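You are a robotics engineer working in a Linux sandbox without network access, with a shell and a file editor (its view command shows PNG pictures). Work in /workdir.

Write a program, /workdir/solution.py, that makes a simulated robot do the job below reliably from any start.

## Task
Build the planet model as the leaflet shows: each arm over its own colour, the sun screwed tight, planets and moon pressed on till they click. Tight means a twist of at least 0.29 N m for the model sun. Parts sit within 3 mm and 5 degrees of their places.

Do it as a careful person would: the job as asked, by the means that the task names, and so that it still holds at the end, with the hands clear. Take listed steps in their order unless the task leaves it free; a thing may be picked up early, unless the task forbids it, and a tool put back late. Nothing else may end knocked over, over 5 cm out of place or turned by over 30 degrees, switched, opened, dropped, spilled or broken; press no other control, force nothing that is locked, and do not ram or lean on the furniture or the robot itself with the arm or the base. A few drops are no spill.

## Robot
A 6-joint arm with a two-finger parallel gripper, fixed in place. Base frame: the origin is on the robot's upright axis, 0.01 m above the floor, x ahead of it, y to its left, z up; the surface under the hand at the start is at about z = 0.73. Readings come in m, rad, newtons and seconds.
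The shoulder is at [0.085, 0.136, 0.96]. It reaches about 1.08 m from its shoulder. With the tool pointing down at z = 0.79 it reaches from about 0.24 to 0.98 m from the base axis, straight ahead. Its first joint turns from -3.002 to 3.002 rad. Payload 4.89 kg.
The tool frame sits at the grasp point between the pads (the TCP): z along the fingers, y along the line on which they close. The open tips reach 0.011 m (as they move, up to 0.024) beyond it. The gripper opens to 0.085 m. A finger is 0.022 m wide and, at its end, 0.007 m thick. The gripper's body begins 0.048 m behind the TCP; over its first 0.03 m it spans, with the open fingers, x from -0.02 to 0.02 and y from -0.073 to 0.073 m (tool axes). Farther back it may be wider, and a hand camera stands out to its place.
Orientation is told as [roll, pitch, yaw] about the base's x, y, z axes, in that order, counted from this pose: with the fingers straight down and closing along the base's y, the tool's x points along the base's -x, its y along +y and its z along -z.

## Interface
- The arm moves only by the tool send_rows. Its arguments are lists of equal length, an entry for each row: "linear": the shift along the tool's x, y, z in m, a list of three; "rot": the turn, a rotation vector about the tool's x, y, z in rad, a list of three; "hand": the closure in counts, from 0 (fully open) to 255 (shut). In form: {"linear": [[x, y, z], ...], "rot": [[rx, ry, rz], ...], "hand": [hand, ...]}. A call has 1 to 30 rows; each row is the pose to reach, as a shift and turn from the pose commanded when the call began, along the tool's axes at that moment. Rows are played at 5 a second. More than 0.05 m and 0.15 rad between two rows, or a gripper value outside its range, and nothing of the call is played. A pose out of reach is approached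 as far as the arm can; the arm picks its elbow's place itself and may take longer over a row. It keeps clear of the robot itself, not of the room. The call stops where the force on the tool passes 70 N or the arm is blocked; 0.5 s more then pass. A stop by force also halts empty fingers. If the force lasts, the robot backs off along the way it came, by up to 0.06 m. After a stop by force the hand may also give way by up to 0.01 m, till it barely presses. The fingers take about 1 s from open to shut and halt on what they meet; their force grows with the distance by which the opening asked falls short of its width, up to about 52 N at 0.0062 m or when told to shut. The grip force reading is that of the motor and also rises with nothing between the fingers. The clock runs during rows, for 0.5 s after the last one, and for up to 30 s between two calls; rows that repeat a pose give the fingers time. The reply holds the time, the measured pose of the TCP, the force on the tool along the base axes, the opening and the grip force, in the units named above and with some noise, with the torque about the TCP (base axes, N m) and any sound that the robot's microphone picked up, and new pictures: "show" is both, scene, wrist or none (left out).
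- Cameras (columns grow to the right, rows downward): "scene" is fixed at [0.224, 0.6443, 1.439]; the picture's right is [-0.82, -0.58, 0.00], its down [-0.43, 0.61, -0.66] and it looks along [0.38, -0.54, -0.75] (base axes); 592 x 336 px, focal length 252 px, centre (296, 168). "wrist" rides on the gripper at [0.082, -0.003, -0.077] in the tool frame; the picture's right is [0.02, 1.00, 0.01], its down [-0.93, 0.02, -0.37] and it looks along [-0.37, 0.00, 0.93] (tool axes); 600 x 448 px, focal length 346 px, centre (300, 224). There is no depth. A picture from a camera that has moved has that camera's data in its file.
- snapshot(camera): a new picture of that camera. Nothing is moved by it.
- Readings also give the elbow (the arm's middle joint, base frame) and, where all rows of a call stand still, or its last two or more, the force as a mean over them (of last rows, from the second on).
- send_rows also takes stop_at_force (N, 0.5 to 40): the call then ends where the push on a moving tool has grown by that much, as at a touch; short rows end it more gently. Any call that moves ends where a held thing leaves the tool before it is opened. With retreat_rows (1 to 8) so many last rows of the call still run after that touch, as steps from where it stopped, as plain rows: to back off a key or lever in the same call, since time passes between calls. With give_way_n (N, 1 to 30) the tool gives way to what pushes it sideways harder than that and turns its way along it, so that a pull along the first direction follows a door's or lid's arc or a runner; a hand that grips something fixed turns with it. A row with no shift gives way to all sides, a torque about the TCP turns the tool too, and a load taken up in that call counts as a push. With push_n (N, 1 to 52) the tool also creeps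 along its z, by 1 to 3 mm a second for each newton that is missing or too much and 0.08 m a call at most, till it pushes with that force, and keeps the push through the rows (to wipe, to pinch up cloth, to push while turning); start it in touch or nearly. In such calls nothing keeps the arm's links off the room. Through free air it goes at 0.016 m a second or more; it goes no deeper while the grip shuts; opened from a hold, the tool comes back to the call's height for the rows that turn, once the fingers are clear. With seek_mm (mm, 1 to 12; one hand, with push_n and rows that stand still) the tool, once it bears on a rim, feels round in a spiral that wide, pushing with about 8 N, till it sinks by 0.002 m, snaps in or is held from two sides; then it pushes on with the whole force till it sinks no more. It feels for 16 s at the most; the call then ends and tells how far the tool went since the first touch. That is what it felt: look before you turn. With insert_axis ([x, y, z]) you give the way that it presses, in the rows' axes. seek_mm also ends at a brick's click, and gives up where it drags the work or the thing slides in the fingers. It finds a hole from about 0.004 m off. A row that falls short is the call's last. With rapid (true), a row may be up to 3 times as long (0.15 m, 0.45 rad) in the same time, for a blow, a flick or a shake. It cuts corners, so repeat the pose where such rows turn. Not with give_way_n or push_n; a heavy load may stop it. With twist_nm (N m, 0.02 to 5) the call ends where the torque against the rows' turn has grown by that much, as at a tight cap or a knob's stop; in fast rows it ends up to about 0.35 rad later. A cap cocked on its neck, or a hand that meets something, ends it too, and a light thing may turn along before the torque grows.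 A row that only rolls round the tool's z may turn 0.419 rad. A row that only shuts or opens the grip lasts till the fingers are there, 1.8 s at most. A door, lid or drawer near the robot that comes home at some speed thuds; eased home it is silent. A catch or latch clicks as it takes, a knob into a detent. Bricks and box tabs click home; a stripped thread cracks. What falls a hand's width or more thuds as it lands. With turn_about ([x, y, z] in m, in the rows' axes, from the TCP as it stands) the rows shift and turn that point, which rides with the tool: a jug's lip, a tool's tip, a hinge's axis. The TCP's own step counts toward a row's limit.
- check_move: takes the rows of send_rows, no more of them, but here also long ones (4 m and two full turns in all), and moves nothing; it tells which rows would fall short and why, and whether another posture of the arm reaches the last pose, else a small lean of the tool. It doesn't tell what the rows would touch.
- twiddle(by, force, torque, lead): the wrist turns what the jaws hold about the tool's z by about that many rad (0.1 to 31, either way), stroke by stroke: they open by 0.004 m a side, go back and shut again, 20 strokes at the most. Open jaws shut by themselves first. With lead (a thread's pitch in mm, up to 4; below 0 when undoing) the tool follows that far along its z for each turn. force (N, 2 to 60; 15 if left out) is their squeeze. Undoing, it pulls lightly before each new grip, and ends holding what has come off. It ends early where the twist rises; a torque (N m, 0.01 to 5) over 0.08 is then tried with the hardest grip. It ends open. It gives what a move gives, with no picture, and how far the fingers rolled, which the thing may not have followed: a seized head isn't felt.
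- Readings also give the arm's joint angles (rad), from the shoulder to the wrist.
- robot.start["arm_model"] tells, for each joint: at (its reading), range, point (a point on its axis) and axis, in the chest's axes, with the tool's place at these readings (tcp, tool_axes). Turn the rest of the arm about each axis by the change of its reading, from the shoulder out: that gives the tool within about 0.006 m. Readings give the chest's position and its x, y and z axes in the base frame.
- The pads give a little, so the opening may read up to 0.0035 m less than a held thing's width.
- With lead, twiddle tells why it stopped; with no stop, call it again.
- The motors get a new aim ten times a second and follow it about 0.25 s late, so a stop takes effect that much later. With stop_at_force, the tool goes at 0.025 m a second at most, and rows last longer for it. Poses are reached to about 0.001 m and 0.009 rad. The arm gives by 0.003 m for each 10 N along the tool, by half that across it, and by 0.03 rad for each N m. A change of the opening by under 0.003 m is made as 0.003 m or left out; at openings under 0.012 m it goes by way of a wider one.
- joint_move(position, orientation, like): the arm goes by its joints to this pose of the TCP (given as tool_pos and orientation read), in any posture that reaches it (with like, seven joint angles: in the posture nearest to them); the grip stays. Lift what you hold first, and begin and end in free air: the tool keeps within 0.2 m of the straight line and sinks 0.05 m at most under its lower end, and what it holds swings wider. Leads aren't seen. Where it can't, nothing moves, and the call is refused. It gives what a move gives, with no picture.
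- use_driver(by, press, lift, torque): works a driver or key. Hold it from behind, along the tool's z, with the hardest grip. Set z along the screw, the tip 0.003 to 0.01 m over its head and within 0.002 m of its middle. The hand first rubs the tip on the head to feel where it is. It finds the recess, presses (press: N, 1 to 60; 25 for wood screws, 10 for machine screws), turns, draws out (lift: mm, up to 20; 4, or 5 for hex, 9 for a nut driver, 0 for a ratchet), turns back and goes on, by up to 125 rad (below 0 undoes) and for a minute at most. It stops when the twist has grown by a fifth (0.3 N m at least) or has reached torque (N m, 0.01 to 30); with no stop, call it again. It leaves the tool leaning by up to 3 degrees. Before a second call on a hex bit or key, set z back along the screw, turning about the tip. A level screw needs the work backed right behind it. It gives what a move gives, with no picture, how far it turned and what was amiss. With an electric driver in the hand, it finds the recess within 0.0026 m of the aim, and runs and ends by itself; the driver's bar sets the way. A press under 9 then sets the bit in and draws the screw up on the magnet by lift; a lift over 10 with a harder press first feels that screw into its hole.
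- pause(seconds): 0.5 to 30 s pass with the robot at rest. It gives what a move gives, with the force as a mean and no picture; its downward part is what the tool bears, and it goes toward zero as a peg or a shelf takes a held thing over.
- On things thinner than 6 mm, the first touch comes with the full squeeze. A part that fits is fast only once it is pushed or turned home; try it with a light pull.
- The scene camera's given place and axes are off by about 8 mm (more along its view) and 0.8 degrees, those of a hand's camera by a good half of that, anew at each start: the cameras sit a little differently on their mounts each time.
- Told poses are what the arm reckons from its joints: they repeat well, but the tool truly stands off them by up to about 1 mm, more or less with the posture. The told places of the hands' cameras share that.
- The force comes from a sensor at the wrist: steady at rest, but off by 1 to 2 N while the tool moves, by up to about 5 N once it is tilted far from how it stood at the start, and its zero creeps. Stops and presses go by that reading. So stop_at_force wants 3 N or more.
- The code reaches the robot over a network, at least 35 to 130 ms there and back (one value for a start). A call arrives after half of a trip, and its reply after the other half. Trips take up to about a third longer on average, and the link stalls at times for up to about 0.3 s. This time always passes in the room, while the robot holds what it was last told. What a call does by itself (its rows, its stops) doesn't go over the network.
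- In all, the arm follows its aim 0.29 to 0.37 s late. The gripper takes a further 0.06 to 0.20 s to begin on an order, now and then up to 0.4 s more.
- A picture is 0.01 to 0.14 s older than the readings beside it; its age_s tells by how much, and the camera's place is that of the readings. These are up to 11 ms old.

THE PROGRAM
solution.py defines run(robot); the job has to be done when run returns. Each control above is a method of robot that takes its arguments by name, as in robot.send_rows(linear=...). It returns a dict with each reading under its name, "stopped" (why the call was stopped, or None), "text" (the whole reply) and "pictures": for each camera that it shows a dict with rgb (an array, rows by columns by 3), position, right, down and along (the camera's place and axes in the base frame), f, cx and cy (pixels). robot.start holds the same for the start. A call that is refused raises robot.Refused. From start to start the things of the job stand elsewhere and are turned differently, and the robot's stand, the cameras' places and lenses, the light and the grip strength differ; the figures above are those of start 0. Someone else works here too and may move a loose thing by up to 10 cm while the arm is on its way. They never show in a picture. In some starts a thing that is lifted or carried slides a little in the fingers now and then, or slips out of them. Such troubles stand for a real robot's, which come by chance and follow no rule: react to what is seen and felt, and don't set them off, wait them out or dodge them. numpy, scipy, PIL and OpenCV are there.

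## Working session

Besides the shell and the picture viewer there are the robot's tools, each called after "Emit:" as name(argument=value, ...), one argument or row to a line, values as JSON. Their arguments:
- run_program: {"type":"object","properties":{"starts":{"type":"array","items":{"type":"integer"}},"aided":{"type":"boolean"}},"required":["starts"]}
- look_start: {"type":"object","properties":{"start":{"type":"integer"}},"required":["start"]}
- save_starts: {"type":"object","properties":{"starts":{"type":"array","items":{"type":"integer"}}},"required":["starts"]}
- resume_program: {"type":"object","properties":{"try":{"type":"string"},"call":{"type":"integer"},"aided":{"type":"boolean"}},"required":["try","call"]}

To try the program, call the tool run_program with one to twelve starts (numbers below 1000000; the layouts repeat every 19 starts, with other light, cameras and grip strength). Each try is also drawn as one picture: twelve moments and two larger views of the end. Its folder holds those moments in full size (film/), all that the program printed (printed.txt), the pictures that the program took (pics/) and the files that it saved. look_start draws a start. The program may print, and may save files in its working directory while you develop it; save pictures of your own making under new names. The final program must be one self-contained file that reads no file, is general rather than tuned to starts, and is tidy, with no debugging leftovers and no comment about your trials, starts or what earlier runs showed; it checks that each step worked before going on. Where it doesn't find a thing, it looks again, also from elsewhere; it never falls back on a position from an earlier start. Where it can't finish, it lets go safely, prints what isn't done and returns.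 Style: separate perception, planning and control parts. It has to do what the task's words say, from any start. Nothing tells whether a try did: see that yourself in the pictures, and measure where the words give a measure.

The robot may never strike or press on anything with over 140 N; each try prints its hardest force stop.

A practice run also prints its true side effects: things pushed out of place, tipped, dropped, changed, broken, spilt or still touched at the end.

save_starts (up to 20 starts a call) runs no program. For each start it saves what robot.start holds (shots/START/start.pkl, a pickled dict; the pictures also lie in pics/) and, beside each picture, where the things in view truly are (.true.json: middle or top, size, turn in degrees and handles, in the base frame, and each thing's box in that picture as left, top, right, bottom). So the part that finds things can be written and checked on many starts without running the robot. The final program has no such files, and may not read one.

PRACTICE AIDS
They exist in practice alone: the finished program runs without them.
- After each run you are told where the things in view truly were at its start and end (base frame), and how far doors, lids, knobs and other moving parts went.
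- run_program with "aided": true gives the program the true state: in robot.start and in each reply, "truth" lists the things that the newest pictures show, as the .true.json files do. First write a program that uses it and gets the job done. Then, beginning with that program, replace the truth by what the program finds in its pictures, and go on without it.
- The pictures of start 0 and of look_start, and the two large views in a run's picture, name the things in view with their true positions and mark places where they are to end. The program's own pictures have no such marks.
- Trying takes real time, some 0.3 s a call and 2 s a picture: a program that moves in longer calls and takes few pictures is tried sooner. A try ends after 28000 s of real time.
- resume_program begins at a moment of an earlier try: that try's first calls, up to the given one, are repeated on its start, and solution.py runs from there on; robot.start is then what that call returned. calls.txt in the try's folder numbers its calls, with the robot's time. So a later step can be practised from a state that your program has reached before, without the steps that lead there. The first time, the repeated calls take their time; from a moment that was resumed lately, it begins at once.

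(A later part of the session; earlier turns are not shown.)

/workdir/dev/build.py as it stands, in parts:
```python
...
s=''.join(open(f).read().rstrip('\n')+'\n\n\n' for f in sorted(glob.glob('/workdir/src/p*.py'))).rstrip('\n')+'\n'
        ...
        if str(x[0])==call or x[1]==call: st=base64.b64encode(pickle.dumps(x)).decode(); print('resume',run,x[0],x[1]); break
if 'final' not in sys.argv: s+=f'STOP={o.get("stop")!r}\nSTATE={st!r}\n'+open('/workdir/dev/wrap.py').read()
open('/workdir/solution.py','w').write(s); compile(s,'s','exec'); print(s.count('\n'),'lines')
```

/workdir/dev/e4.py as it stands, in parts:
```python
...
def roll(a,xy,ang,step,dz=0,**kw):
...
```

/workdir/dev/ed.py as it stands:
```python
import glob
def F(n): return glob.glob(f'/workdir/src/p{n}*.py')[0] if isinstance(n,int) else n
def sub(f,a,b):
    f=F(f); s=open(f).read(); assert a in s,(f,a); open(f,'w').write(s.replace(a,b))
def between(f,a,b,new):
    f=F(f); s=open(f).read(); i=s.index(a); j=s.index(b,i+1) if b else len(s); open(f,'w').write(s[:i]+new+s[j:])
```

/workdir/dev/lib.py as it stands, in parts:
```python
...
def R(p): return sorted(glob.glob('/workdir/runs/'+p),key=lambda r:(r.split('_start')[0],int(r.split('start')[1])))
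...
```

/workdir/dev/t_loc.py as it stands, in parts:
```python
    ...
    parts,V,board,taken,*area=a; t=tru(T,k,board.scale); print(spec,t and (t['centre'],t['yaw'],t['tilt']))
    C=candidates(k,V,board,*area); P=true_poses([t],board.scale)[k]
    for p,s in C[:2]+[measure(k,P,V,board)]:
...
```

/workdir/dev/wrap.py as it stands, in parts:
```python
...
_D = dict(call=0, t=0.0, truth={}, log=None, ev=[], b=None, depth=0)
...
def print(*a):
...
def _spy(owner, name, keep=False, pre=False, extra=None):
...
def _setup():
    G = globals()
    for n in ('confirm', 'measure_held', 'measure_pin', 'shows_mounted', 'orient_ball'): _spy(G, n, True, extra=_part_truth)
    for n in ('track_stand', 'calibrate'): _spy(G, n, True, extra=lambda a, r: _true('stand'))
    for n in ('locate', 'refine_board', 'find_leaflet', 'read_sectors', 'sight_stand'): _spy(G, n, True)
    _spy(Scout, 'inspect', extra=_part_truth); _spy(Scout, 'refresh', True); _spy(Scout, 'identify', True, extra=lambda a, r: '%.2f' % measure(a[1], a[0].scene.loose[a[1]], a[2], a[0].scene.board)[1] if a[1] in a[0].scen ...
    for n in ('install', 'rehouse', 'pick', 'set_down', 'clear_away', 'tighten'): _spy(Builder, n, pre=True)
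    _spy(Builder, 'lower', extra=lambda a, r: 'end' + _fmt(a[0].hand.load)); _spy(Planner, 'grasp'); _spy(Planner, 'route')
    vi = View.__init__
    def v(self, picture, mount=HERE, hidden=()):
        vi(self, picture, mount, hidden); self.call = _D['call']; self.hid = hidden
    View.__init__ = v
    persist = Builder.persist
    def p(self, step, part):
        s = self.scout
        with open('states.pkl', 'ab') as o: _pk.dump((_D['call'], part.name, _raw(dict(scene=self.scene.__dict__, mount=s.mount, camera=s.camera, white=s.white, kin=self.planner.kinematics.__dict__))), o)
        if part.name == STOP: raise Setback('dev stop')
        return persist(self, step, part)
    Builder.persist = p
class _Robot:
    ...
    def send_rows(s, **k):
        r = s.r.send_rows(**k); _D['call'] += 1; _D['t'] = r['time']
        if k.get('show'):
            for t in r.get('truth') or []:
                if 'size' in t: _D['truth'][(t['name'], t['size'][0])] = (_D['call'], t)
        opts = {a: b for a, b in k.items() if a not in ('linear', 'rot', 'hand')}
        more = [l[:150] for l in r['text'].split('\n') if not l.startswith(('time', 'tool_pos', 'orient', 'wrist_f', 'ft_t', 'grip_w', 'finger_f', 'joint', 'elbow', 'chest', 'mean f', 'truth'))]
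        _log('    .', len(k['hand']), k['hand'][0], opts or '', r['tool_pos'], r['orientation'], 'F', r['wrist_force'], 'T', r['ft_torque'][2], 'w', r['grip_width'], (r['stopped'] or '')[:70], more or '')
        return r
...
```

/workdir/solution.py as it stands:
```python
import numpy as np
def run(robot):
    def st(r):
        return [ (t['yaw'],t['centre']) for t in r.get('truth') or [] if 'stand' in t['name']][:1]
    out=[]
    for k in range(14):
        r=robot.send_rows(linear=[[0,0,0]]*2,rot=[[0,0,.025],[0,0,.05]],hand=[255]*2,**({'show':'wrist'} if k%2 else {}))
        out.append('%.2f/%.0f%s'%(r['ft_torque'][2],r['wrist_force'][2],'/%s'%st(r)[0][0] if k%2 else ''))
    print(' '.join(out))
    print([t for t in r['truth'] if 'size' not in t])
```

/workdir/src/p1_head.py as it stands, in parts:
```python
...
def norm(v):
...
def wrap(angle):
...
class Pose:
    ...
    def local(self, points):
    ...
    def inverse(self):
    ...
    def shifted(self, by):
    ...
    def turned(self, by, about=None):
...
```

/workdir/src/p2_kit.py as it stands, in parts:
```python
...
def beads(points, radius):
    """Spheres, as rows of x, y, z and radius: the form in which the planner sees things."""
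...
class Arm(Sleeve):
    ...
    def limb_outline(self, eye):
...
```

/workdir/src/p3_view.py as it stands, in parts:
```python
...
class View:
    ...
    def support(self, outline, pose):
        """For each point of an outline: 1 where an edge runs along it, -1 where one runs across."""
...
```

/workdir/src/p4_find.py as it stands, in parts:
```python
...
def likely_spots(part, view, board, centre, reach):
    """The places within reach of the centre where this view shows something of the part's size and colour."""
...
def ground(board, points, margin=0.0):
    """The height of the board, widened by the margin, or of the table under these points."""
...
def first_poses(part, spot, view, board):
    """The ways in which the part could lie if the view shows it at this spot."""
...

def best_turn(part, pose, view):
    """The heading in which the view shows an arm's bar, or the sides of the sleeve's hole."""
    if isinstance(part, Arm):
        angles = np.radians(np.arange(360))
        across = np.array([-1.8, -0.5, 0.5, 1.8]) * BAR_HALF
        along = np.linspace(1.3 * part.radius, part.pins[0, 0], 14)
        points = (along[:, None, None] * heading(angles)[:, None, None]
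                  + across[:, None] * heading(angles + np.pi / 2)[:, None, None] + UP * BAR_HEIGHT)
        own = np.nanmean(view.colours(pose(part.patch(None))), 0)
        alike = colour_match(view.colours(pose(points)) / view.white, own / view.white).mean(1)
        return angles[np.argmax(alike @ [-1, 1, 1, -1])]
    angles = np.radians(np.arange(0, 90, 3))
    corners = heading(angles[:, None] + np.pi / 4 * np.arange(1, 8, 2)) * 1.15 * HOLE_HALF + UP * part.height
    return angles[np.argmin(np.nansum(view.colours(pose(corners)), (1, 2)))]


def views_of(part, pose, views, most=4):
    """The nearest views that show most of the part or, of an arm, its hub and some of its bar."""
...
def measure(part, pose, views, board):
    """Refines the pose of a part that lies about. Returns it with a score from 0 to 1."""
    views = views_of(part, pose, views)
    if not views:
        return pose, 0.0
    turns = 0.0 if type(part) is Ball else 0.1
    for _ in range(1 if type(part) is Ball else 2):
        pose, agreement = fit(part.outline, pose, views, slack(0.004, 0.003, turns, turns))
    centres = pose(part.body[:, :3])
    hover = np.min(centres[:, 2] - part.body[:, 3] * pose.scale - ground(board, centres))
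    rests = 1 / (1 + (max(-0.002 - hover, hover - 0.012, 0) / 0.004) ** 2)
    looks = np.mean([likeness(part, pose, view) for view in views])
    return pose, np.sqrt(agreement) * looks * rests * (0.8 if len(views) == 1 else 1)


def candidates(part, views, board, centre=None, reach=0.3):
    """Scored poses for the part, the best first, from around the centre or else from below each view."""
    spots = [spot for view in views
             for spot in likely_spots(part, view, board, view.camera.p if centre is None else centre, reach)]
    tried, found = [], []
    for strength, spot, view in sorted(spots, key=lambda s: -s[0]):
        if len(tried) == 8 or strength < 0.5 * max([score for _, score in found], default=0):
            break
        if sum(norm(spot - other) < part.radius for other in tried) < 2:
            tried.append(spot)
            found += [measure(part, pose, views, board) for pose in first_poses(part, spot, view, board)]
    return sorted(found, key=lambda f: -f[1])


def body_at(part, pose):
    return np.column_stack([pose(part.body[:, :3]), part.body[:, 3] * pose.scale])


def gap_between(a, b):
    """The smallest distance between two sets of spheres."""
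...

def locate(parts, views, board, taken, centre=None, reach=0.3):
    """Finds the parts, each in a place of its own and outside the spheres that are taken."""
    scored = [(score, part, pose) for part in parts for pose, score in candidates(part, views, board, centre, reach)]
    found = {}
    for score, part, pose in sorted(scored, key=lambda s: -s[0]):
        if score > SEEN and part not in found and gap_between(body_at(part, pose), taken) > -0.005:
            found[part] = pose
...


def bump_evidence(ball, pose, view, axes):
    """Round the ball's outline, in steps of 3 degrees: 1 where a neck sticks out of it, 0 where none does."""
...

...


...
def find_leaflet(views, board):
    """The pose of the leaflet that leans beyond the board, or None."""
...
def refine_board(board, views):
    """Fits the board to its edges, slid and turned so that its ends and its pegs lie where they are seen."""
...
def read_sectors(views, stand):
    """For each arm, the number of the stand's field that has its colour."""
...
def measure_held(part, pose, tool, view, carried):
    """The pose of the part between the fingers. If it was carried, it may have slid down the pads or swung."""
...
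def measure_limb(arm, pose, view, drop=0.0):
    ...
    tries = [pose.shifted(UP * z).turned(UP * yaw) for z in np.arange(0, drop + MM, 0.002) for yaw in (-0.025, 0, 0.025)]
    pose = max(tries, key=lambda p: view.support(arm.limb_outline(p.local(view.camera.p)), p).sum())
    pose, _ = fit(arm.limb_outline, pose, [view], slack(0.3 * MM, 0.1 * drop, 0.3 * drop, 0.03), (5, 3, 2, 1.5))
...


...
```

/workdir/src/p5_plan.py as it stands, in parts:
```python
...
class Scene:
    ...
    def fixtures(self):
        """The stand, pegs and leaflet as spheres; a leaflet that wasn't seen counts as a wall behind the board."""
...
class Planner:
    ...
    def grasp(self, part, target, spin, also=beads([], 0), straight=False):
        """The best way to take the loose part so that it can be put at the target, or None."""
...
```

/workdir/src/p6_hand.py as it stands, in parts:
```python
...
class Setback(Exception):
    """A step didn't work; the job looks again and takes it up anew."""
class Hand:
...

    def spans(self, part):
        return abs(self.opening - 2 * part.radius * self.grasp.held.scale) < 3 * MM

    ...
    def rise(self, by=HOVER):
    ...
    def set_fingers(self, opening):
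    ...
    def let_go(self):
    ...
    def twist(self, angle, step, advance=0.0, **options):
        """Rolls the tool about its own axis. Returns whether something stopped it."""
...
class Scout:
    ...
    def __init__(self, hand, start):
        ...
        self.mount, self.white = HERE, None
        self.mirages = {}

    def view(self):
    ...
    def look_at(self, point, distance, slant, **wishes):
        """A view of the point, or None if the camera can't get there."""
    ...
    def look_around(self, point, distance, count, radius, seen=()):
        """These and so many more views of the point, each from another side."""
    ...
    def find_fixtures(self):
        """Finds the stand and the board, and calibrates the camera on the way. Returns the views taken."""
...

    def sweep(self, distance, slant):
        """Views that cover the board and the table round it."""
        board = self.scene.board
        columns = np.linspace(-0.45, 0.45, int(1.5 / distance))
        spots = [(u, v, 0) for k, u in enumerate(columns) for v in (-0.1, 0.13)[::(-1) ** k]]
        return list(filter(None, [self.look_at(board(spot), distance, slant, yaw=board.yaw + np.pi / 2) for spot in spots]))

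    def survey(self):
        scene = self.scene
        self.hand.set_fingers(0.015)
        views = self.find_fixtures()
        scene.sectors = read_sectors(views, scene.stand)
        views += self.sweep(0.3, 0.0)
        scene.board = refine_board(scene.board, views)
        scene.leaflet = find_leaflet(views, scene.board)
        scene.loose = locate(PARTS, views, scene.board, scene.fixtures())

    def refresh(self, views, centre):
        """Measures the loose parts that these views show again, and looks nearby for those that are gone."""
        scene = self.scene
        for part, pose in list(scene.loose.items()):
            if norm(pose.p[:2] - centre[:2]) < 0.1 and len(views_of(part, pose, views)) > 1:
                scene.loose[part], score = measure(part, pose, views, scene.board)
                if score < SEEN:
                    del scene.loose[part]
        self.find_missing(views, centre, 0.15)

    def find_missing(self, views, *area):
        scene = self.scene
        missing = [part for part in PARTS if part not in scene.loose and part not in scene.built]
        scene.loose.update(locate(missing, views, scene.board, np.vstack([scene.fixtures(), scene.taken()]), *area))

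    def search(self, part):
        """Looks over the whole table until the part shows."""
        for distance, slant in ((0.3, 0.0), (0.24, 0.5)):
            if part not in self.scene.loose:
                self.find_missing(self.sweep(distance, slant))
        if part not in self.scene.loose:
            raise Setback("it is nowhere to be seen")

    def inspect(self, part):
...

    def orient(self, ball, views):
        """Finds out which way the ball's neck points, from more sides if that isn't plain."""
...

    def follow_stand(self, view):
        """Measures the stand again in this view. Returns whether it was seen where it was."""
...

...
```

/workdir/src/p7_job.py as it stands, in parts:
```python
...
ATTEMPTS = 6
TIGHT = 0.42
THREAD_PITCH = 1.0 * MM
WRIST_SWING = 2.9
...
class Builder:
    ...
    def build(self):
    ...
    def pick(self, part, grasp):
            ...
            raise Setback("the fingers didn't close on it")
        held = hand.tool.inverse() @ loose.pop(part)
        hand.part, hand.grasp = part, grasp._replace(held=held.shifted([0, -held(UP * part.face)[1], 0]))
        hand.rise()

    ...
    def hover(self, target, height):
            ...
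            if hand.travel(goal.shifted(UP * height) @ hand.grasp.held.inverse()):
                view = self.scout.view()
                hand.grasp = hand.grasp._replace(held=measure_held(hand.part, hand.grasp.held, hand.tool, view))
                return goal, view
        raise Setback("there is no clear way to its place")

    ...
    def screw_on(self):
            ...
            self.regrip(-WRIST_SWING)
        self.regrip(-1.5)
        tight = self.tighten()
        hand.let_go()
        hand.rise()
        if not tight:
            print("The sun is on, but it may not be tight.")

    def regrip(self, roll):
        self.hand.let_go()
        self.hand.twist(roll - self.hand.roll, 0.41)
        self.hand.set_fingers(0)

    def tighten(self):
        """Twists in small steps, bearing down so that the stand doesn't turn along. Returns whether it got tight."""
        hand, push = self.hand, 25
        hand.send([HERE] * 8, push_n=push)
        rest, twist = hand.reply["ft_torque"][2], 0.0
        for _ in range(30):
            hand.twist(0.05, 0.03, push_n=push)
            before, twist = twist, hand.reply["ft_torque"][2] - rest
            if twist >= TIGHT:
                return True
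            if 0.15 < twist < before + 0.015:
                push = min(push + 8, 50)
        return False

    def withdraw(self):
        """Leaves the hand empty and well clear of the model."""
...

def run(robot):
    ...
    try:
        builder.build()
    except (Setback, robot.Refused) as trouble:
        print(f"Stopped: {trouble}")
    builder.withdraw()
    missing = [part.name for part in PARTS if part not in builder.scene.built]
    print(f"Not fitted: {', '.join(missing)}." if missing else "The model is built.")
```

View /workdir/tmp/m.png

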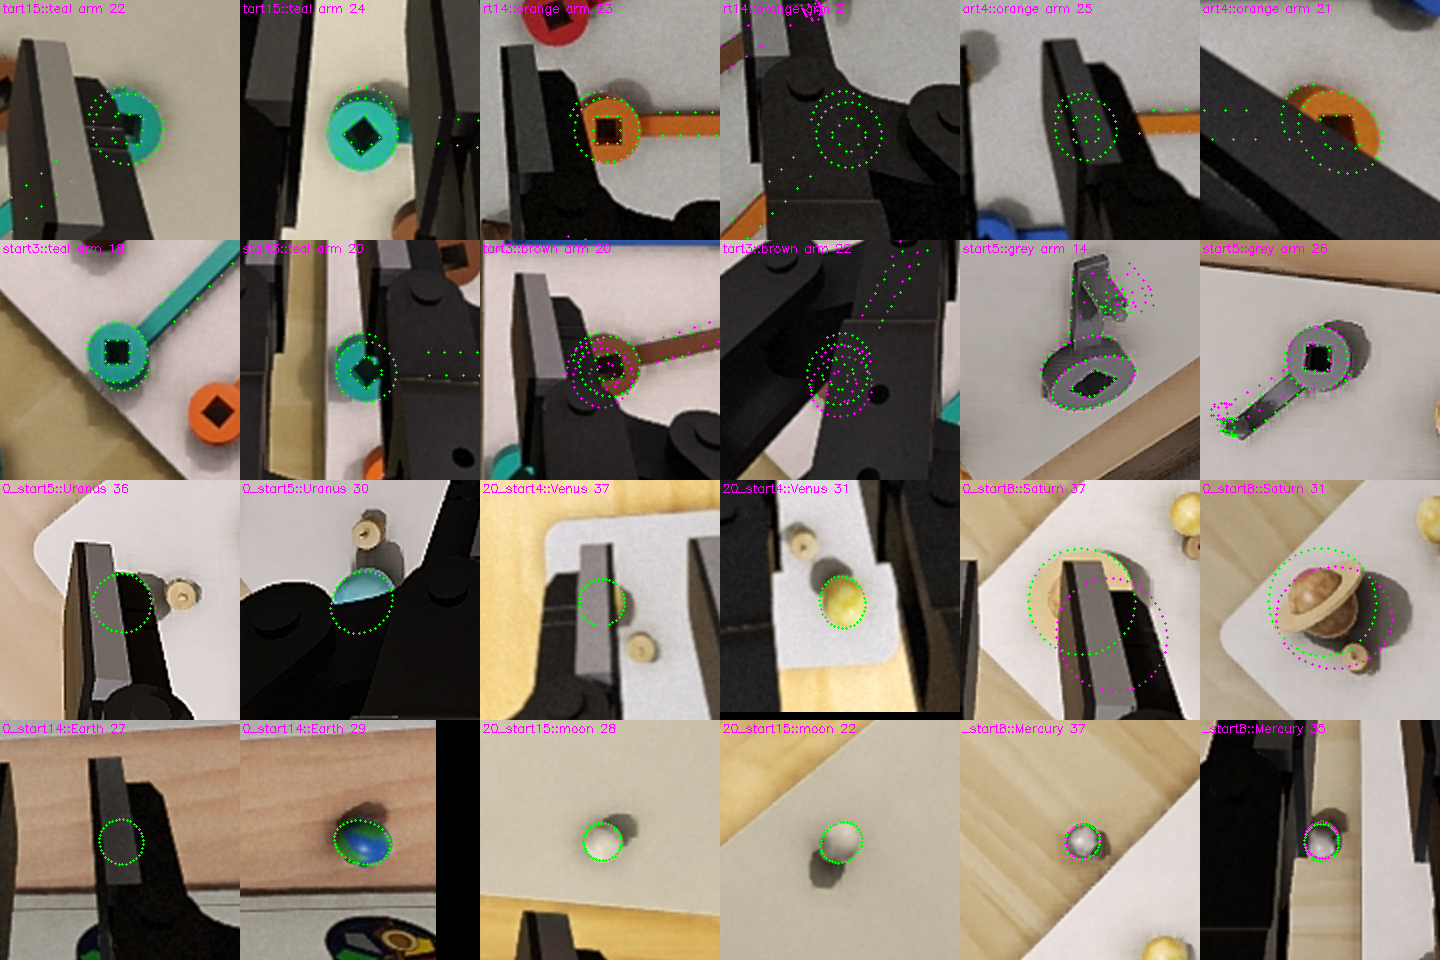

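```bash
cd /workdir && python - <<'E'
import sys; sys.path.insert(0,'dev')
from ed import *
sub(4,'''        return angles[np.argmax(alike @ [-1, 1, 1, -1])]
''','''        nearby = angles[np.argmax(alike @ [-1, 1, 1, -1])] + np.linspace(-0.012, 0.012, 13) / part.pins[0, 0]
        return max(nearby, key=lambda angle: limb_support(part, pose.turned(UP * angle), view))
''')
sub(4,'''def best_turn(''','''def limb_support(arm, pose, view):
    return view.support(arm.limb_outline(pose.local(view.camera.p)), pose).sum()


def best_turn(''')
sub(4,"key=lambda p: view.support(arm.limb_outline(p.local(view.camera.p)), p).sum())","key=lambda other: limb_support(arm, other, view))")
sub(4,'''    hover = np.min(centres[:, 2] - part.body[:, 3] * pose.scale - ground(board, centres))
''','''    hover = np.min(centres[:, 2] - part.body[:, 3] * pose.scale - ground(board, centres) + 0.04 * norm(part.body[:, :2]))
''')
between(4,'def candidates(','def body_at(','''def candidates(part, views, board, taken, centre, reach):
    """Scored poses for the part, from around the centre or else from below each view."""
    spots = [spot for view in views
             for spot in likely_spots(part, view, board, view.camera.p if centre is None else centre, reach)]
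    tried, found = [], []
    for strength, spot, view in sorted(spots, key=lambda s: -s[0]):
        if len(tried) == 10 or strength < 0.6 * max([score for _, score in found], default=0):
            break
        if sum(norm(spot - other) < part.radius for other in tried) < 3 and gap_between(beads(spot, 0), taken) > 0:
            tried.append(spot)
            found += [measure(part, pose, views, board) for pose in first_poses(part, spot, view, board)]
    return found


''')
between(4,'def locate(','def bump_evidence(','''def locate(parts, views, board, taken, centre=None, reach=0.3, guesses=()):
    """Finds the parts, each in a place of its own and outside the spheres that are taken."""
    scored = [(part, *measure(part, pose, views, board)) for part, pose in guesses]
    plain = [part for part, _, score in scored if score > 2 * SEEN]
    scored += [(part, *result) for part in parts if part not in plain
               for result in candidates(part, views, board, taken, centre, reach)]
    found = {}
    for part, pose, score in sorted(scored, key=lambda s: -s[2]):
        if score > SEEN and part not in found and gap_between(body_at(part, pose), taken) > -0.005:
            found[part] = pose
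            taken = np.vstack([taken, body_at(part, pose)])
    return found


''')
sub(6,'''        self.mirages = {}
''','')
between(6,'    def sweep(','    def orient(','''    def sweep(self, distance, slant):
        """Views that cover the board and the table round it."""
        board = self.scene.board
        columns = np.linspace(-0.46, 0.46, round(1.7 / distance))
        spots = board([(u, v, 0) for k, u in enumerate(columns) for v in (-0.16, 0.02, 0.2)[::(-1) ** k]])
        return list(filter(None, [self.look_at(spot, distance, slant, yaw=board.yaw + np.pi / 2) for spot in spots]))

    def survey(self):
        scene = self.scene
        self.hand.set_fingers(0)
        views = self.find_fixtures()
        scene.sectors = read_sectors(views, scene.stand)
        views += self.sweep(0.28, 0.0)
        scene.board = refine_board(scene.board, views)
        scene.leaflet = find_leaflet(views, scene.board)
        for _ in range(2):
            self.find_missing(views)
        self.search(*PARTS)

    def find_missing(self, views, *where):
        scene = self.scene
        missing = [part for part in PARTS if part not in scene.loose and part not in scene.built]
        scene.loose.update(locate(missing, views, scene.board, np.vstack([scene.fixtures(), scene.taken()]), *where))

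    def search(self, *parts):
        """Looks over the whole table, closer each time, until these parts show."""
        for distance, slant in ((0.28, 0.25), (0.22, 0.5)):
            if any(part not in self.scene.loose for part in parts):
                self.find_missing(self.sweep(distance, slant))

    def refresh(self, part, views, centre):
        """Finds the part, and those of its neighbours that these views show, anew."""
        loose = self.scene.loose
        shown = [other for other, pose in loose.items() if other is part
                 or (norm(pose.p[:2] - centre[:2]) < 0.1 and len(views_of(other, pose, views)) > 1)]
        self.find_missing(views, centre, 0.15, [(other, loose.pop(other)) for other in shown])

    def inspect(self, part):
        """Looks closely at a loose part, makes sure that it is this one and returns its pose."""
        scene = self.scene
        for _ in range(4):
            self.search(part)
            if part not in scene.loose:
                raise Setback("it is nowhere to be seen")
            centre = np.array([*scene.loose[part].p[:2], ground(scene.board, scene.loose[part].p) + part.foot + part.face])
            distance, count = (0.2, 2) if isinstance(part, Sleeve) else (0.17, 3)
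            views = self.look_around(centre, distance, count, part.radius)
            self.refresh(part, views, centre)
            if part in scene.loose and norm(scene.loose[part].p[:2] - centre[:2]) < 0.025 and self.identify(part, views):
                if type(part) is Ball:
                    self.orient(part, views)
                return scene.loose[part]
        raise Setback("it isn't where it seemed to be")

    def identify(self, part, views):
        """Whether these close views show the part itself. If they show a similar one, the two are swapped."""
        scene, pose = self.scene, self.scene.loose[part]
        alike = [other for other in PARTS if type(other) is type(part) and other not in scene.built
                 and abs(other.radius / part.radius - 1) < 0.25]
        winner = max([part, *alike], key=lambda other: measure(other, pose, views, scene.board)[1])
        if winner in scene.loose:
            scene.loose[part] = scene.loose[winner]
        else:
            del scene.loose[part]
        scene.loose[winner] = pose
        return winner is part

''')
sub(6,'''    def follow_stand(self, view):''','''    def see_load(self, carried):
        """Measures how the part sits between the fingers. Returns the view."""
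        hand, view = self.hand, self.view()
        hand.load = measure_held(hand.part, hand.load, hand.tool, view, carried)
        return view

    def follow_stand(self, view):''')
sub(6,'''    def spans(self, part):''','''    @load.setter
    def load(self, pose):
        self.grasp = self.grasp._replace(held=self.tool.inverse() @ pose)

    def spans(self, part):''')
sub(7,'''        held = hand.tool.inverse() @ loose.pop(part)
        hand.part, hand.grasp = part, grasp._replace(held=held.shifted([0, -held(UP * part.face)[1], 0]))
''','''        hand.part, hand.load = part, loose.pop(part).shifted(-hand.tool.R[:, 1] * hand.tool.local(pose(UP * part.face))[1])
        self.scout.see_load(carried=False)
''')
sub(7,'''                view = self.scout.view()
                hand.grasp = hand.grasp._replace(held=measure_held(hand.part, hand.grasp.held, hand.tool, view))
                return goal, view
''','''                return goal, self.scout.see_load(carried=True)
''')
between(7,'    def tighten(','    def withdraw(','''    def tighten(self):
        """Twists in small steps, bearing down so that the stand doesn't turn along. Returns the twist reached."""
        hand, most = self.hand, 0.0
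        for push in (6, 2, 12):
            rest = self.regrip(-1.0)
            twists = [0.0] * 3
            while len(twists) < 20 and twists[-1] < TIGHTENING and (len(twists) < 7 or twists[-1] > twists[-4] + 0.02):
                hand.twist(0.05, 0.03, push_n=push)
                twists.append(hand.reply["ft_torque"][2] - rest)
            most = max(most, *twists)
            if most > TIGHT + 0.05:
                break
        return most

''')
sub(7,'''        self.regrip(-1.5)
        tight = self.tighten()
        hand.let_go()
        hand.rise()
        if not tight:
            print("The sun is on, but it may not be tight.")

    def regrip(self, roll):
        self.hand.let_go()
        self.hand.twist(roll - self.hand.roll, 0.41)
        self.hand.set_fingers(0)
''','''        twist = self.tighten()
        hand.let_go()
        hand.rise()
        if twist < TIGHT:
            print(f"The sun isn't tight: the twist reached {twist:.2f} N m.")

    def regrip(self, roll):
        """Takes a new grip with the wrist at this roll. Returns the torque reading of the free hand."""
        hand = self.hand
        hand.let_go()
        hand.twist(roll - hand.roll, 0.41)
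        rest = hand.reply["ft_torque"][2]
        hand.set_fingers(0)
        return rest
''')
sub(7,"TIGHT = 0.42\n","TIGHT, TIGHTENING = 0.29, 0.39\n")
sub(7,'''    try:
        builder.build()
    except (Setback, robot.Refused) as trouble:
        print(f"Stopped: {trouble}")
    builder.withdraw()
''','''    for stage in (builder.build, builder.withdraw):
        try:
            stage()
        except (Setback, robot.Refused) as trouble:
            print(f"Stopped: {trouble}")
''')
sub('dev/wrap.py',"'clear_away', 'tighten'): _spy(Builder, n, pre=True)","'clear_away'): _spy(Builder, n, pre=True)\n    _spy(Builder, 'tighten')")
sub('dev/wrap.py',"        r = s.r.send_rows(**k);","        if _D['call'] > 1300: raise SystemError('too long')\n        r = s.r.send_rows(**k);")
E
sed -i 's/C=candidates(k,V,board,\*area)/C=sorted(candidates(k,V,board,taken,*(area[:2] or (None,.3))),key=lambda x:-x[1])/' dev/t_loc.py; python dev/build.py
```

```text
1755 lines
```

Emit:
run_program(
  starts=[0,2,3,4,8,14],
  aided=true,
)

```text
start 0: the program ran to its end; ended at 1192 s after 549 calls; force stops 0; side effects: none; picture: runs/023_start0/film.png
truly, at the start (base frame, m): planet stand middle [0.684, 0.265, 0.814], turned -140.0 degrees; planet arm middle [0.754, 0.571, 0.753], turned 88.0 degrees; planet arm middle [0.868, 0.542, 0.753], turned -83.0 degrees; planet arm middle [0.797, 0.581, 0.753], turned 97.0 degrees; planet arm middle [0.676, 0.568, 0.753], turned 105.0 degrees; planet arm middle [0.617, 0.588, 0.753], turned 74.0 degrees; planet arm middle [0.639, 0.046, 0.753], turned -174.0 degrees; planet arm middle [0.562, 0.674, 0.753], turned 1.0 degrees; planet arm middle [0.515, 0.206, 0.744], turned 113.0 degrees; brass sleeve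 middle [0.542, 0.273, 0.748], turned -33.0 degrees; planet neptune middle [0.838, -0.039, 0.76], turned -90.0 degrees; planet uranus middle [0.829, -0.132, 0.753], turned 93.0 degrees; planet saturn middle [0.675, -0.074, 0.755], turned 154.0 degrees; planet jupiter middle [0.558, 0.083, 0.758], turned -77.0 degrees; planet mars middle [0.665, -0.136, 0.748], turned -13.0 degrees; planet earth middle [0.9, 0.095, 0.742], turned -103.0 degrees
truly, at the end (base frame, m): planet stand middle [0.684, 0.265, 0.814], turned -140.0 degrees; planet arm middle [0.771, 0.257, 0.778], turned -5.0 degrees; planet arm middle [0.676, 0.187, 0.79], turned -95.0 degrees; planet arm middle [0.641, 0.317, 0.802], turned 130.0 degrees; planet arm middle [0.719, 0.222, 0.813], turned -50.0 degrees; planet arm middle [0.718, 0.293, 0.825], turned 40.0 degrees; planet arm middle [0.648, 0.251, 0.837], turned -141.0 degrees; planet arm middle [0.687, 0.292, 0.848], turned 84.0 degrees; planet arm middle [0.664, 0.267, 0.86], turned 174.0 degrees; brass sleeve middle [0.684, 0.265, 0.866], turned -51.0 degrees; planet neptune middle [0.868, 0.247, 0.799], turned -95.0 degrees; planet uranus middle [0.668, 0.1, 0.811], turned 88.0 degrees; planet saturn middle [0.592, 0.376, 0.825], turned 136.0 degrees; planet jupiter middle [0.761, 0.172, 0.84], turned -81.0 degrees; planet mars middle [0.665, -0.136, 0.748], turned -13.0 degrees; planet venus middle [0.641, -0.188, 0.741], turned -28.0 degrees
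484 moon: it slipped out of the fingers
545 moon: there is no clear way to its place
545 moon: there is no clear way to its place
545 moon: there is no clear way to its place
545 moon: there is no clear way to its place
545 moon: there is no clear way to its place
545 Mercury: there is no clear way to its place
545 Mercury: there is no clear way to its place
545 Mercury: there is no clear way to its place
545 Mercury: there is no clear way to its place
545 Mercury: there is no clear way to its place
545 Mercury: there is no clear way to its place
545 Venus: there is no clear way to its place
545 Venus: there is no clear way to its place
545 Venus: there is no clear way to its place
545 Venus: there is no clear way to its place
545 Venus: there is no clear way to its place
545 Venus: there is no clear way to its place
545 Earth: there is no clear way to its place
545 Earth: there is no clear way to its place
545 Earth: there is no clear way to its place
545 Earth: there is no clear way to its place
545 Earth: there is no clear way to its place
545 Earth: there is no clear way to its place
545 Mars: there is no clear way to its place
545 Mars: there is no clear way to its place
545 Mars: there is no clear way to its place
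545 Mars: there is no clear way to its place
545 Mars: there is no clear way to its place
545 Mars: there is no clear way to its place
549 Not fitted: moon, Mercury, Venus, Earth, Mars.

start 2: the program ran to its end; ended at 1220 s after 579 calls; force stops 0; side effects: none; picture: runs/023_start2/film.png
truly, at the start (base frame, m): planet stand middle [0.664, 0.255, 0.818], turned -83.0 degrees; planet arm middle [0.811, 0.525, 0.76], turned 87.0 degrees; planet arm middle [0.704, 0.539, 0.76], turned 84.0 degrees; planet arm middle [0.74, 0.535, 0.76], turned 90.0 degrees; planet arm middle [0.639, 0.527, 0.76], turned 85.0 degrees; planet arm middle [0.565, 0.593, 0.76], turned -96.0 degrees; planet arm middle [0.69, 0.092, 0.76], turned -109.0 degrees; planet arm middle [0.493, 0.564, 0.759], turned -4.0 degrees; planet arm middle [0.467, 0.026, 0.752], turned -124.0 degrees; brass sleeve middle [0.668, 0.365, 0.755], turned -109.0 degrees; planet neptune middle [0.743, -0.088, 0.759], turned 178.0 degrees; planet uranus middle [0.583, -0.049, 0.76], turned -41.0 degrees; planet saturn middle [0.634, -0.22, 0.754], turned 111.0 degrees; planet jupiter middle [0.476, 0.181, 0.757], turned 155.0 degrees; planet mars middle [0.538, -0.213, 0.748], turned -33.0 degrees; planet earth middle [0.839, -0.203, 0.749], turned -78.0 degrees
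truly, at the end (base frame, m): planet stand middle [0.666, 0.255, 0.818], turned -86.0 degrees; planet arm middle [0.72, 0.318, 0.784], turned 49.0 degrees; planet arm middle [0.722, 0.207, 0.795], turned -41.0 degrees; planet arm middle [0.602, 0.251, 0.806], turned -176.0 degrees; planet arm middle [0.718, 0.259, 0.817], turned 4.0 degrees; planet arm middle [0.663, 0.297, 0.829], turned 94.0 degrees; planet arm middle [0.657, 0.22, 0.84], turned -86.0 degrees; planet arm middle [0.646, 0.272, 0.851], turned 139.0 degrees; planet arm middle [0.653, 0.241, 0.862], turned -132.0 degrees; brass sleeve middle [0.666, 0.255, 0.868], turned -86.0 degrees; planet uranus middle [0.785, 0.153, 0.815], turned -36.0 degrees; planet saturn middle [0.529, 0.246, 0.829], turned 146.0 degrees; planet jupiter middle [0.78, 0.263, 0.843], turned 159.0 degrees; planet earth middle [0.671, 0.178, 0.858], turned -44.0 degrees; planet venus middle [0.619, 0.295, 0.868], turned -119.0 degrees; planet mercury middle [0.635, 0.221, 0.877], turned 45.0 degrees
212 yellow arm: it doesn't go down the post
579 The model is built.

start 3: the program ran to its end; ended at 1637 s after 819 calls; force stops 0; side effects: none; picture: runs/023_start3/film.png
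truly, at the start (base frame, m): planet stand middle [0.604, 0.197, 0.82], turned 144.0 degrees; planet arm middle [0.796, 0.544, 0.759], turned 97.0 degrees; planet arm middle [0.676, 0.546, 0.759], turned -83.0 degrees; planet arm middle [0.749, 0.525, 0.759], turned -71.0 degrees; planet arm middle [0.624, 0.549, 0.759], turned -80.0 degrees; planet arm middle [0.581, 0.514, 0.759], turned 96.0 degrees; planet arm middle [0.581, -0.068, 0.759], turned 1.0 degrees; planet arm middle [0.475, 0.557, 0.756], turned 128.0 degrees; planet arm middle [0.735, 0.041, 0.759], turned -65.0 degrees; brass sleeve middle [0.6, 0.401, 0.753], turned 113.0 degrees; planet neptune middle [0.886, -0.198, 0.758], turned -109.0 degrees; planet uranus middle [0.715, -0.218, 0.758], turned 4.0 degrees; planet saturn middle [0.721, -0.122, 0.761], turned -157.0 degrees; planet jupiter middle [0.582, 0.048, 0.764], turned -126.0 degrees; planet mars middle [0.651, -0.125, 0.754], turned -87.0 degrees; planet venus middle [0.844, -0.056, 0.756], turned 176.0 degrees
truly, at the end (base frame, m): planet stand middle [0.604, 0.196, 0.82], turned 143.0 degrees; planet arm middle [0.616, 0.109, 0.784], turned -82.0 degrees; planet arm middle [0.526, 0.185, 0.796], turned -172.0 degrees; planet arm middle [0.644, 0.25, 0.808], turned 53.0 degrees; planet arm middle [0.57, 0.151, 0.819], turned -127.0 degrees; planet arm middle [0.64, 0.169, 0.831], turned -37.0 degrees; planet arm middle [0.582, 0.227, 0.843], turned 143.0 degrees; planet arm middle [0.631, 0.2, 0.855], turned 8.0 degrees; planet arm middle [0.601, 0.215, 0.866], turned 98.0 degrees; brass sleeve middle [0.604, 0.196, 0.873], turned 143.0 degrees; planet neptune middle [0.63, 0.012, 0.805], turned -116.0 degrees; planet uranus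 middle [0.439, 0.172, 0.817], turned -3.0 degrees; planet saturn middle [0.69, 0.312, 0.831], turned -163.0 degrees; planet jupiter middle [0.531, 0.099, 0.846], turned -132.0 degrees; planet mars middle [0.651, -0.125, 0.754], turned -87.0 degrees; planet mercury middle [0.629, -0.186, 0.754], turned 48.0 degrees
84 teal arm: it slipped out of the fingers
526 moon: it isn't where it seemed to be
667 moon: it is nowhere to be seen
763 moon: it is nowhere to be seen
815 moon: there is no clear way to its place
815 moon: there is no clear way to its place
815 moon: there is no clear way to its place
815 Mercury: there is no clear way to its place
815 Mercury: there is no clear way to its place
815 Mercury: there is no clear way to its place
815 Mercury: there is no clear way to its place
815 Mercury: there is no clear way to its place
815 Mercury: there is no clear way to its place
815 Venus: there is no clear way to its place
815 Venus: there is no clear way to its place
815 Venus: there is no clear way to its place
815 Venus: there is no clear way to its place
815 Venus: there is no clear way to its place
815 Venus: there is no clear way to its place
815 Earth: there is no clear way to its place
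815 Earth: there is no clear way to its place
815 Earth: there is no clear way to its place
815 Earth: there is no clear way to its place
815 Earth: there is no clear way to its place
815 Earth: there is no clear way to its place
815 Mars: there is no clear way to its place
815 Mars: there is no clear way to its place
815 Mars: there is no clear way to its place
815 Mars: there is no clear way to its place
815 Mars: there is no clear way to its place
815 Mars: there is no clear way to its place
819 Not fitted: moon, Mercury, Venus, Earth, Mars.

start 4: the program ran to its end; ended at 1353 s after 666 calls; force stops 0; side effects: none; picture: runs/023_start4/film.png
truly, at the start (base frame, m): planet stand middle [0.657, -0.242, 0.824], turned -148.0 degrees; planet arm middle [0.965, -0.096, 0.762], turned 47.0 degrees; planet arm middle [1.049, -0.126, 0.762], turned 59.0 degrees; planet arm middle [1.011, -0.111, 0.762], turned 49.0 degrees; planet arm middle [0.937, -0.046, 0.762], turned 47.0 degrees; planet arm middle [0.902, 0.051, 0.762], turned 152.0 degrees; planet arm middle [0.502, -0.439, 0.762], turned -97.0 degrees; planet arm middle [0.837, 0.025, 0.762], turned -174.0 degrees; planet arm middle [0.483, -0.325, 0.762], turned -166.0 degrees; brass sleeve middle [0.834, -0.115, 0.757], turned -43.0 degrees; planet uranus middle [0.36, -0.662, 0.752], turned 133.0 degrees; planet saturn middle [0.541, -0.587, 0.764], turned -32.0 degrees; planet jupiter middle [0.629, -0.433, 0.767], turned 8.0 degrees; model moon middle [0.877, -0.362, 0.756], turned 26.0 degrees; model sun middle [0.494, -0.63, 0.771], turned -25.0 degrees
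truly, at the end (base frame, m): planet stand middle [0.658, -0.241, 0.824], turned -148.0 degrees; planet arm middle [0.744, -0.262, 0.788], turned -13.0 degrees; planet arm middle [0.64, -0.317, 0.8], turned -103.0 degrees; planet arm middle [0.622, -0.183, 0.811], turned 122.0 degrees; planet arm middle [0.687, -0.289, 0.823], turned -58.0 degrees; planet arm middle [0.696, -0.218, 0.835], turned 32.0 degrees; planet arm middle [0.621, -0.25, 0.847], turned -149.0 degrees; planet arm middle [0.664, -0.215, 0.858], turned 77.0 degrees; planet arm middle [0.639, -0.236, 0.87], turned 166.0 degrees; brass sleeve middle [0.658, -0.241, 0.876], turned -60.0 degrees; planet neptune middle [0.839, -0.285, 0.809], turned -108.0 degrees; planet uranus middle [0.619, -0.403, 0.821], turned 137.0 degrees; planet saturn middle [0.582, -0.117, 0.835], turned -37.0 degrees; planet jupiter middle [0.721, -0.345, 0.85], turned 11.0 degrees; planet mars middle [0.401, -0.566, 0.758], turned 36.0 degrees; planet earth middle [0.741, -0.467, 0.76], turned 45.0 degrees
66 blue arm: it slipped out of the fingers
212 orange arm: it slipped out of the fingers
626 moon: it has been moved
642 moon: it has been moved
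662 moon: there is no clear way to its place
662 moon: there is no clear way to its place
662 moon: there is no clear way to its place
662 moon: there is no clear way to its place
662 Mercury: there is no clear way to its place
662 Mercury: there is no clear way to its place
662 Mercury: there is no clear way to its place
662 Mercury: there is no clear way to its place
662 Mercury: there is no clear way to its place
662 Mercury: there is no clear way to its place
662 Venus: there is no clear way to its place
662 Venus: there is no clear way to its place
662 Venus: there is no clear way to its place
662 Venus: there is no clear way to its place
662 Venus: there is no clear way to its place
662 Venus: there is no clear way to its place
662 Earth: there is no clear way to its place
662 Earth: there is no clear way to its place
662 Earth: there is no clear way to its place
662 Earth: there is no clear way to its place
662 Earth: there is no clear way to its place
662 Earth: there is no clear way to its place
662 Mars: there is no clear way to its place
662 Mars: there is no clear way to its place
662 Mars: there is no clear way to its place
662 Mars: there is no clear way to its place
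662 Mars: there is no clear way to its place
662 Mars: there is no clear way to its place
666 Not fitted: moon, Mercury, Venus, Earth, Mars.

start 8: the program ran to its end; ended at 1081 s after 504 calls; force stops 0; side effects: none; picture: runs/023_start8/film.png
truly, at the start (base frame, m): planet stand middle [0.633, 0.088, 0.831], turned 98.0 degrees; planet arm middle [0.801, 0.338, 0.771], turned 89.0 degrees; planet arm middle [0.705, 0.41, 0.771], turned 88.0 degrees; planet arm middle [0.757, 0.427, 0.771], turned -105.0 degrees; planet arm middle [0.666, 0.422, 0.771], turned 79.0 degrees; planet arm middle [0.589, 0.39, 0.771], turned 79.0 degrees; planet arm middle [0.56, -0.137, 0.771], turned 109.0 degrees; planet arm middle [0.547, 0.448, 0.771], turned 111.0 degrees; planet arm middle [0.631, -0.091, 0.771], turned -158.0 degrees; brass sleeve middle [0.523, 0.221, 0.766], turned 126.0 degrees; planet uranus middle [0.498, -0.186, 0.771], turned 133.0 degrees; planet saturn middle [0.765, -0.289, 0.772], turned 5.0 degrees; planet jupiter middle [0.579, -0.052, 0.776], turned 177.0 degrees; planet mars middle [0.659, -0.194, 0.767], turned 106.0 degrees; planet earth middle [0.835, -0.114, 0.76], turned 101.0 degrees; planet venus middle [0.698, -0.277, 0.768], turned -66.0 degrees
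truly, at the end (base frame, m): planet stand middle [0.632, 0.089, 0.831], turned 95.0 degrees; planet arm middle [0.576, 0.023, 0.796], turned -130.0 degrees; planet arm middle [0.574, 0.139, 0.808], turned 140.0 degrees; planet arm middle [0.698, 0.094, 0.819], turned 5.0 degrees; planet arm middle [0.577, 0.085, 0.831], turned -176.0 degrees; planet arm middle [0.636, 0.045, 0.842], turned -85.0 degrees; planet arm middle [0.641, 0.125, 0.854], turned 94.0 degrees; planet arm middle [0.652, 0.071, 0.865], turned -41.0 degrees; planet arm middle [0.645, 0.103, 0.877], turned 49.0 degrees; brass sleeve middle [0.632, 0.089, 0.883], turned 95.0 degrees; planet neptune middle [0.514, -0.05, 0.816], turned -32.0 degrees; planet uranus middle [0.508, 0.195, 0.828], turned 137.0 degrees; planet saturn middle [0.774, 0.101, 0.842], turned 14.0 degrees; planet jupiter middle [0.513, 0.08, 0.857], turned -178.0 degrees; planet mars middle [0.659, -0.194, 0.767], turned 106.0 degrees; planet earth middle [0.835, -0.114, 0.76], turned 101.0 degrees
102 blue arm: it slipped out of the fingers
393 Saturn: the fingers didn't close on it
500 moon: there is no clear way to its place
500 moon: there is no clear way to its place
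500 moon: there is no clear way to its place
500 moon: there is no clear way to its place
500 moon: there is no clear way to its place
500 moon: there is no clear way to its place
500 Mercury: there is no clear way to its place
500 Mercury: there is no clear way to its place
500 Mercury: there is no clear way to its place
500 Mercury: there is no clear way to its place
500 Mercury: there is no clear way to its place
500 Mercury: there is no clear way to its place
500 Venus: there is no clear way to its place
500 Venus: there is no clear way to its place
500 Venus: there is no clear way to its place
500 Venus: there is no clear way to its place
500 Venus: there is no clear way to its place
500 Venus: there is no clear way to its place
500 Earth: there is no clear way to its place
500 Earth: there is no clear way to its place
500 Earth: there is no clear way to its place
500 Earth: there is no clear way to its place
500 Earth: there is no clear way to its place
500 Earth: there is no clear way to its place
500 Mars: there is no clear way to its place
500 Mars: there is no clear way to its place
500 Mars: there is no clear way to its place
500 Mars: there is no clear way to its place
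500 Mars: there is no clear way to its place
500 Mars: there is no clear way to its place
504 Not fitted: moon, Mercury, Venus, Earth, Mars.

start 14: the program ran to its end; ended at 1368 s after 669 calls; force stops 0; side effects: none; picture: runs/023_start14/film.png
truly, at the start (base frame, m): planet stand middle [0.444, -0.417, 0.825], turned -164.0 degrees; planet arm middle [0.878, -0.422, 0.764], turned -136.0 degrees; planet arm middle [0.883, -0.339, 0.764], turned 31.0 degrees; planet arm middle [0.83, -0.314, 0.764], turned -155.0 degrees; planet arm middle [0.82, -0.245, 0.764], turned 35.0 degrees; planet arm middle [0.75, -0.21, 0.764], turned 58.0 degrees; planet arm middle [0.338, -0.553, 0.764], turned -135.0 degrees; planet arm middle [0.708, -0.165, 0.764], turned -112.0 degrees; planet arm middle [0.301, -0.494, 0.764], turned -119.0 degrees; brass sleeve middle [0.587, -0.307, 0.759], turned 55.0 degrees; planet neptune middle [0.396, -0.752, 0.763], turned -137.0 degrees; planet uranus middle [0.285, -0.882, 0.753], turned 56.0 degrees; planet saturn middle [0.22, -0.743, 0.758], turned 72.0 degrees; planet jupiter middle [0.367, -0.632, 0.769], turned 2.0 degrees; planet mars middle [0.322, -0.774, 0.76], turned 84.0 degrees; planet earth middle [0.728, -0.624, 0.752], turned -151.0 degrees
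truly, at the end (base frame, m): planet stand middle [0.445, -0.419, 0.825], turned -165.0 degrees; planet arm middle [0.52, -0.464, 0.789], turned -30.0 degrees; planet arm middle [0.405, -0.486, 0.801], turned -120.0 degrees; planet arm middle [0.428, -0.354, 0.813], turned 105.0 degrees; planet arm middle [0.459, -0.473, 0.824], turned -75.0 degrees; planet arm middle [0.488, -0.408, 0.836], turned 15.0 degrees; planet arm middle [0.407, -0.416, 0.848], turned -166.0 degrees; planet arm middle [0.459, -0.396, 0.859], turned 59.0 degrees; planet arm middle [0.428, -0.409, 0.871], turned 149.0 degrees; planet neptune middle [0.604, -0.513, 0.81], turned -137.0 degrees; planet uranus middle [0.361, -0.561, 0.822], turned 93.0 degrees; planet saturn middle [0.408, -0.28, 0.836], turned 63.0 degrees; planet jupiter middle [0.475, -0.536, 0.851], turned 1.0 degrees; planet mars middle [0.322, -0.774, 0.76], turned 84.0 degrees; planet earth middle [0.728, -0.624, 0.752], turned -151.0 degrees; planet venus middle [0.211, -0.571, 0.761], turned 28.0 degrees
652 moon: it can't be stood where the hand can take it
665 moon: there is no clear way to its place
665 moon: there is no clear way to its place
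665 moon: there is no clear way to its place
665 moon: there is no clear way to its place
665 moon: there is no clear way to its place
665 Mercury: there is no clear way to its place
665 Mercury: there is no clear way to its place
665 Mercury: there is no clear way to its place
665 Mercury: there is no clear way to its place
665 Mercury: there is no clear way to its place
665 Mercury: there is no clear way to its place
665 Venus: there is no clear way to its place
665 Venus: there is no clear way to its place
665 Venus: there is no clear way to its place
665 Venus: there is no clear way to its place
665 Venus: there is no clear way to its place
665 Venus: there is no clear way to its place
665 Earth: there is no clear way to its place
665 Earth: there is no clear way to its place
665 Earth: there is no clear way to its place
665 Earth: there is no clear way to its place
665 Earth: there is no clear way to its place
665 Earth: there is no clear way to its place
665 Mars: there is no clear way to its place
665 Mars: there is no clear way to its place
665 Mars: there is no clear way to its place
665 Mars: there is no clear way to its place
665 Mars: there is no clear way to its place
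665 Mars: there is no clear way to its place
669 Not fitted: moon, Mercury, Venus, Earth, Mars.
```

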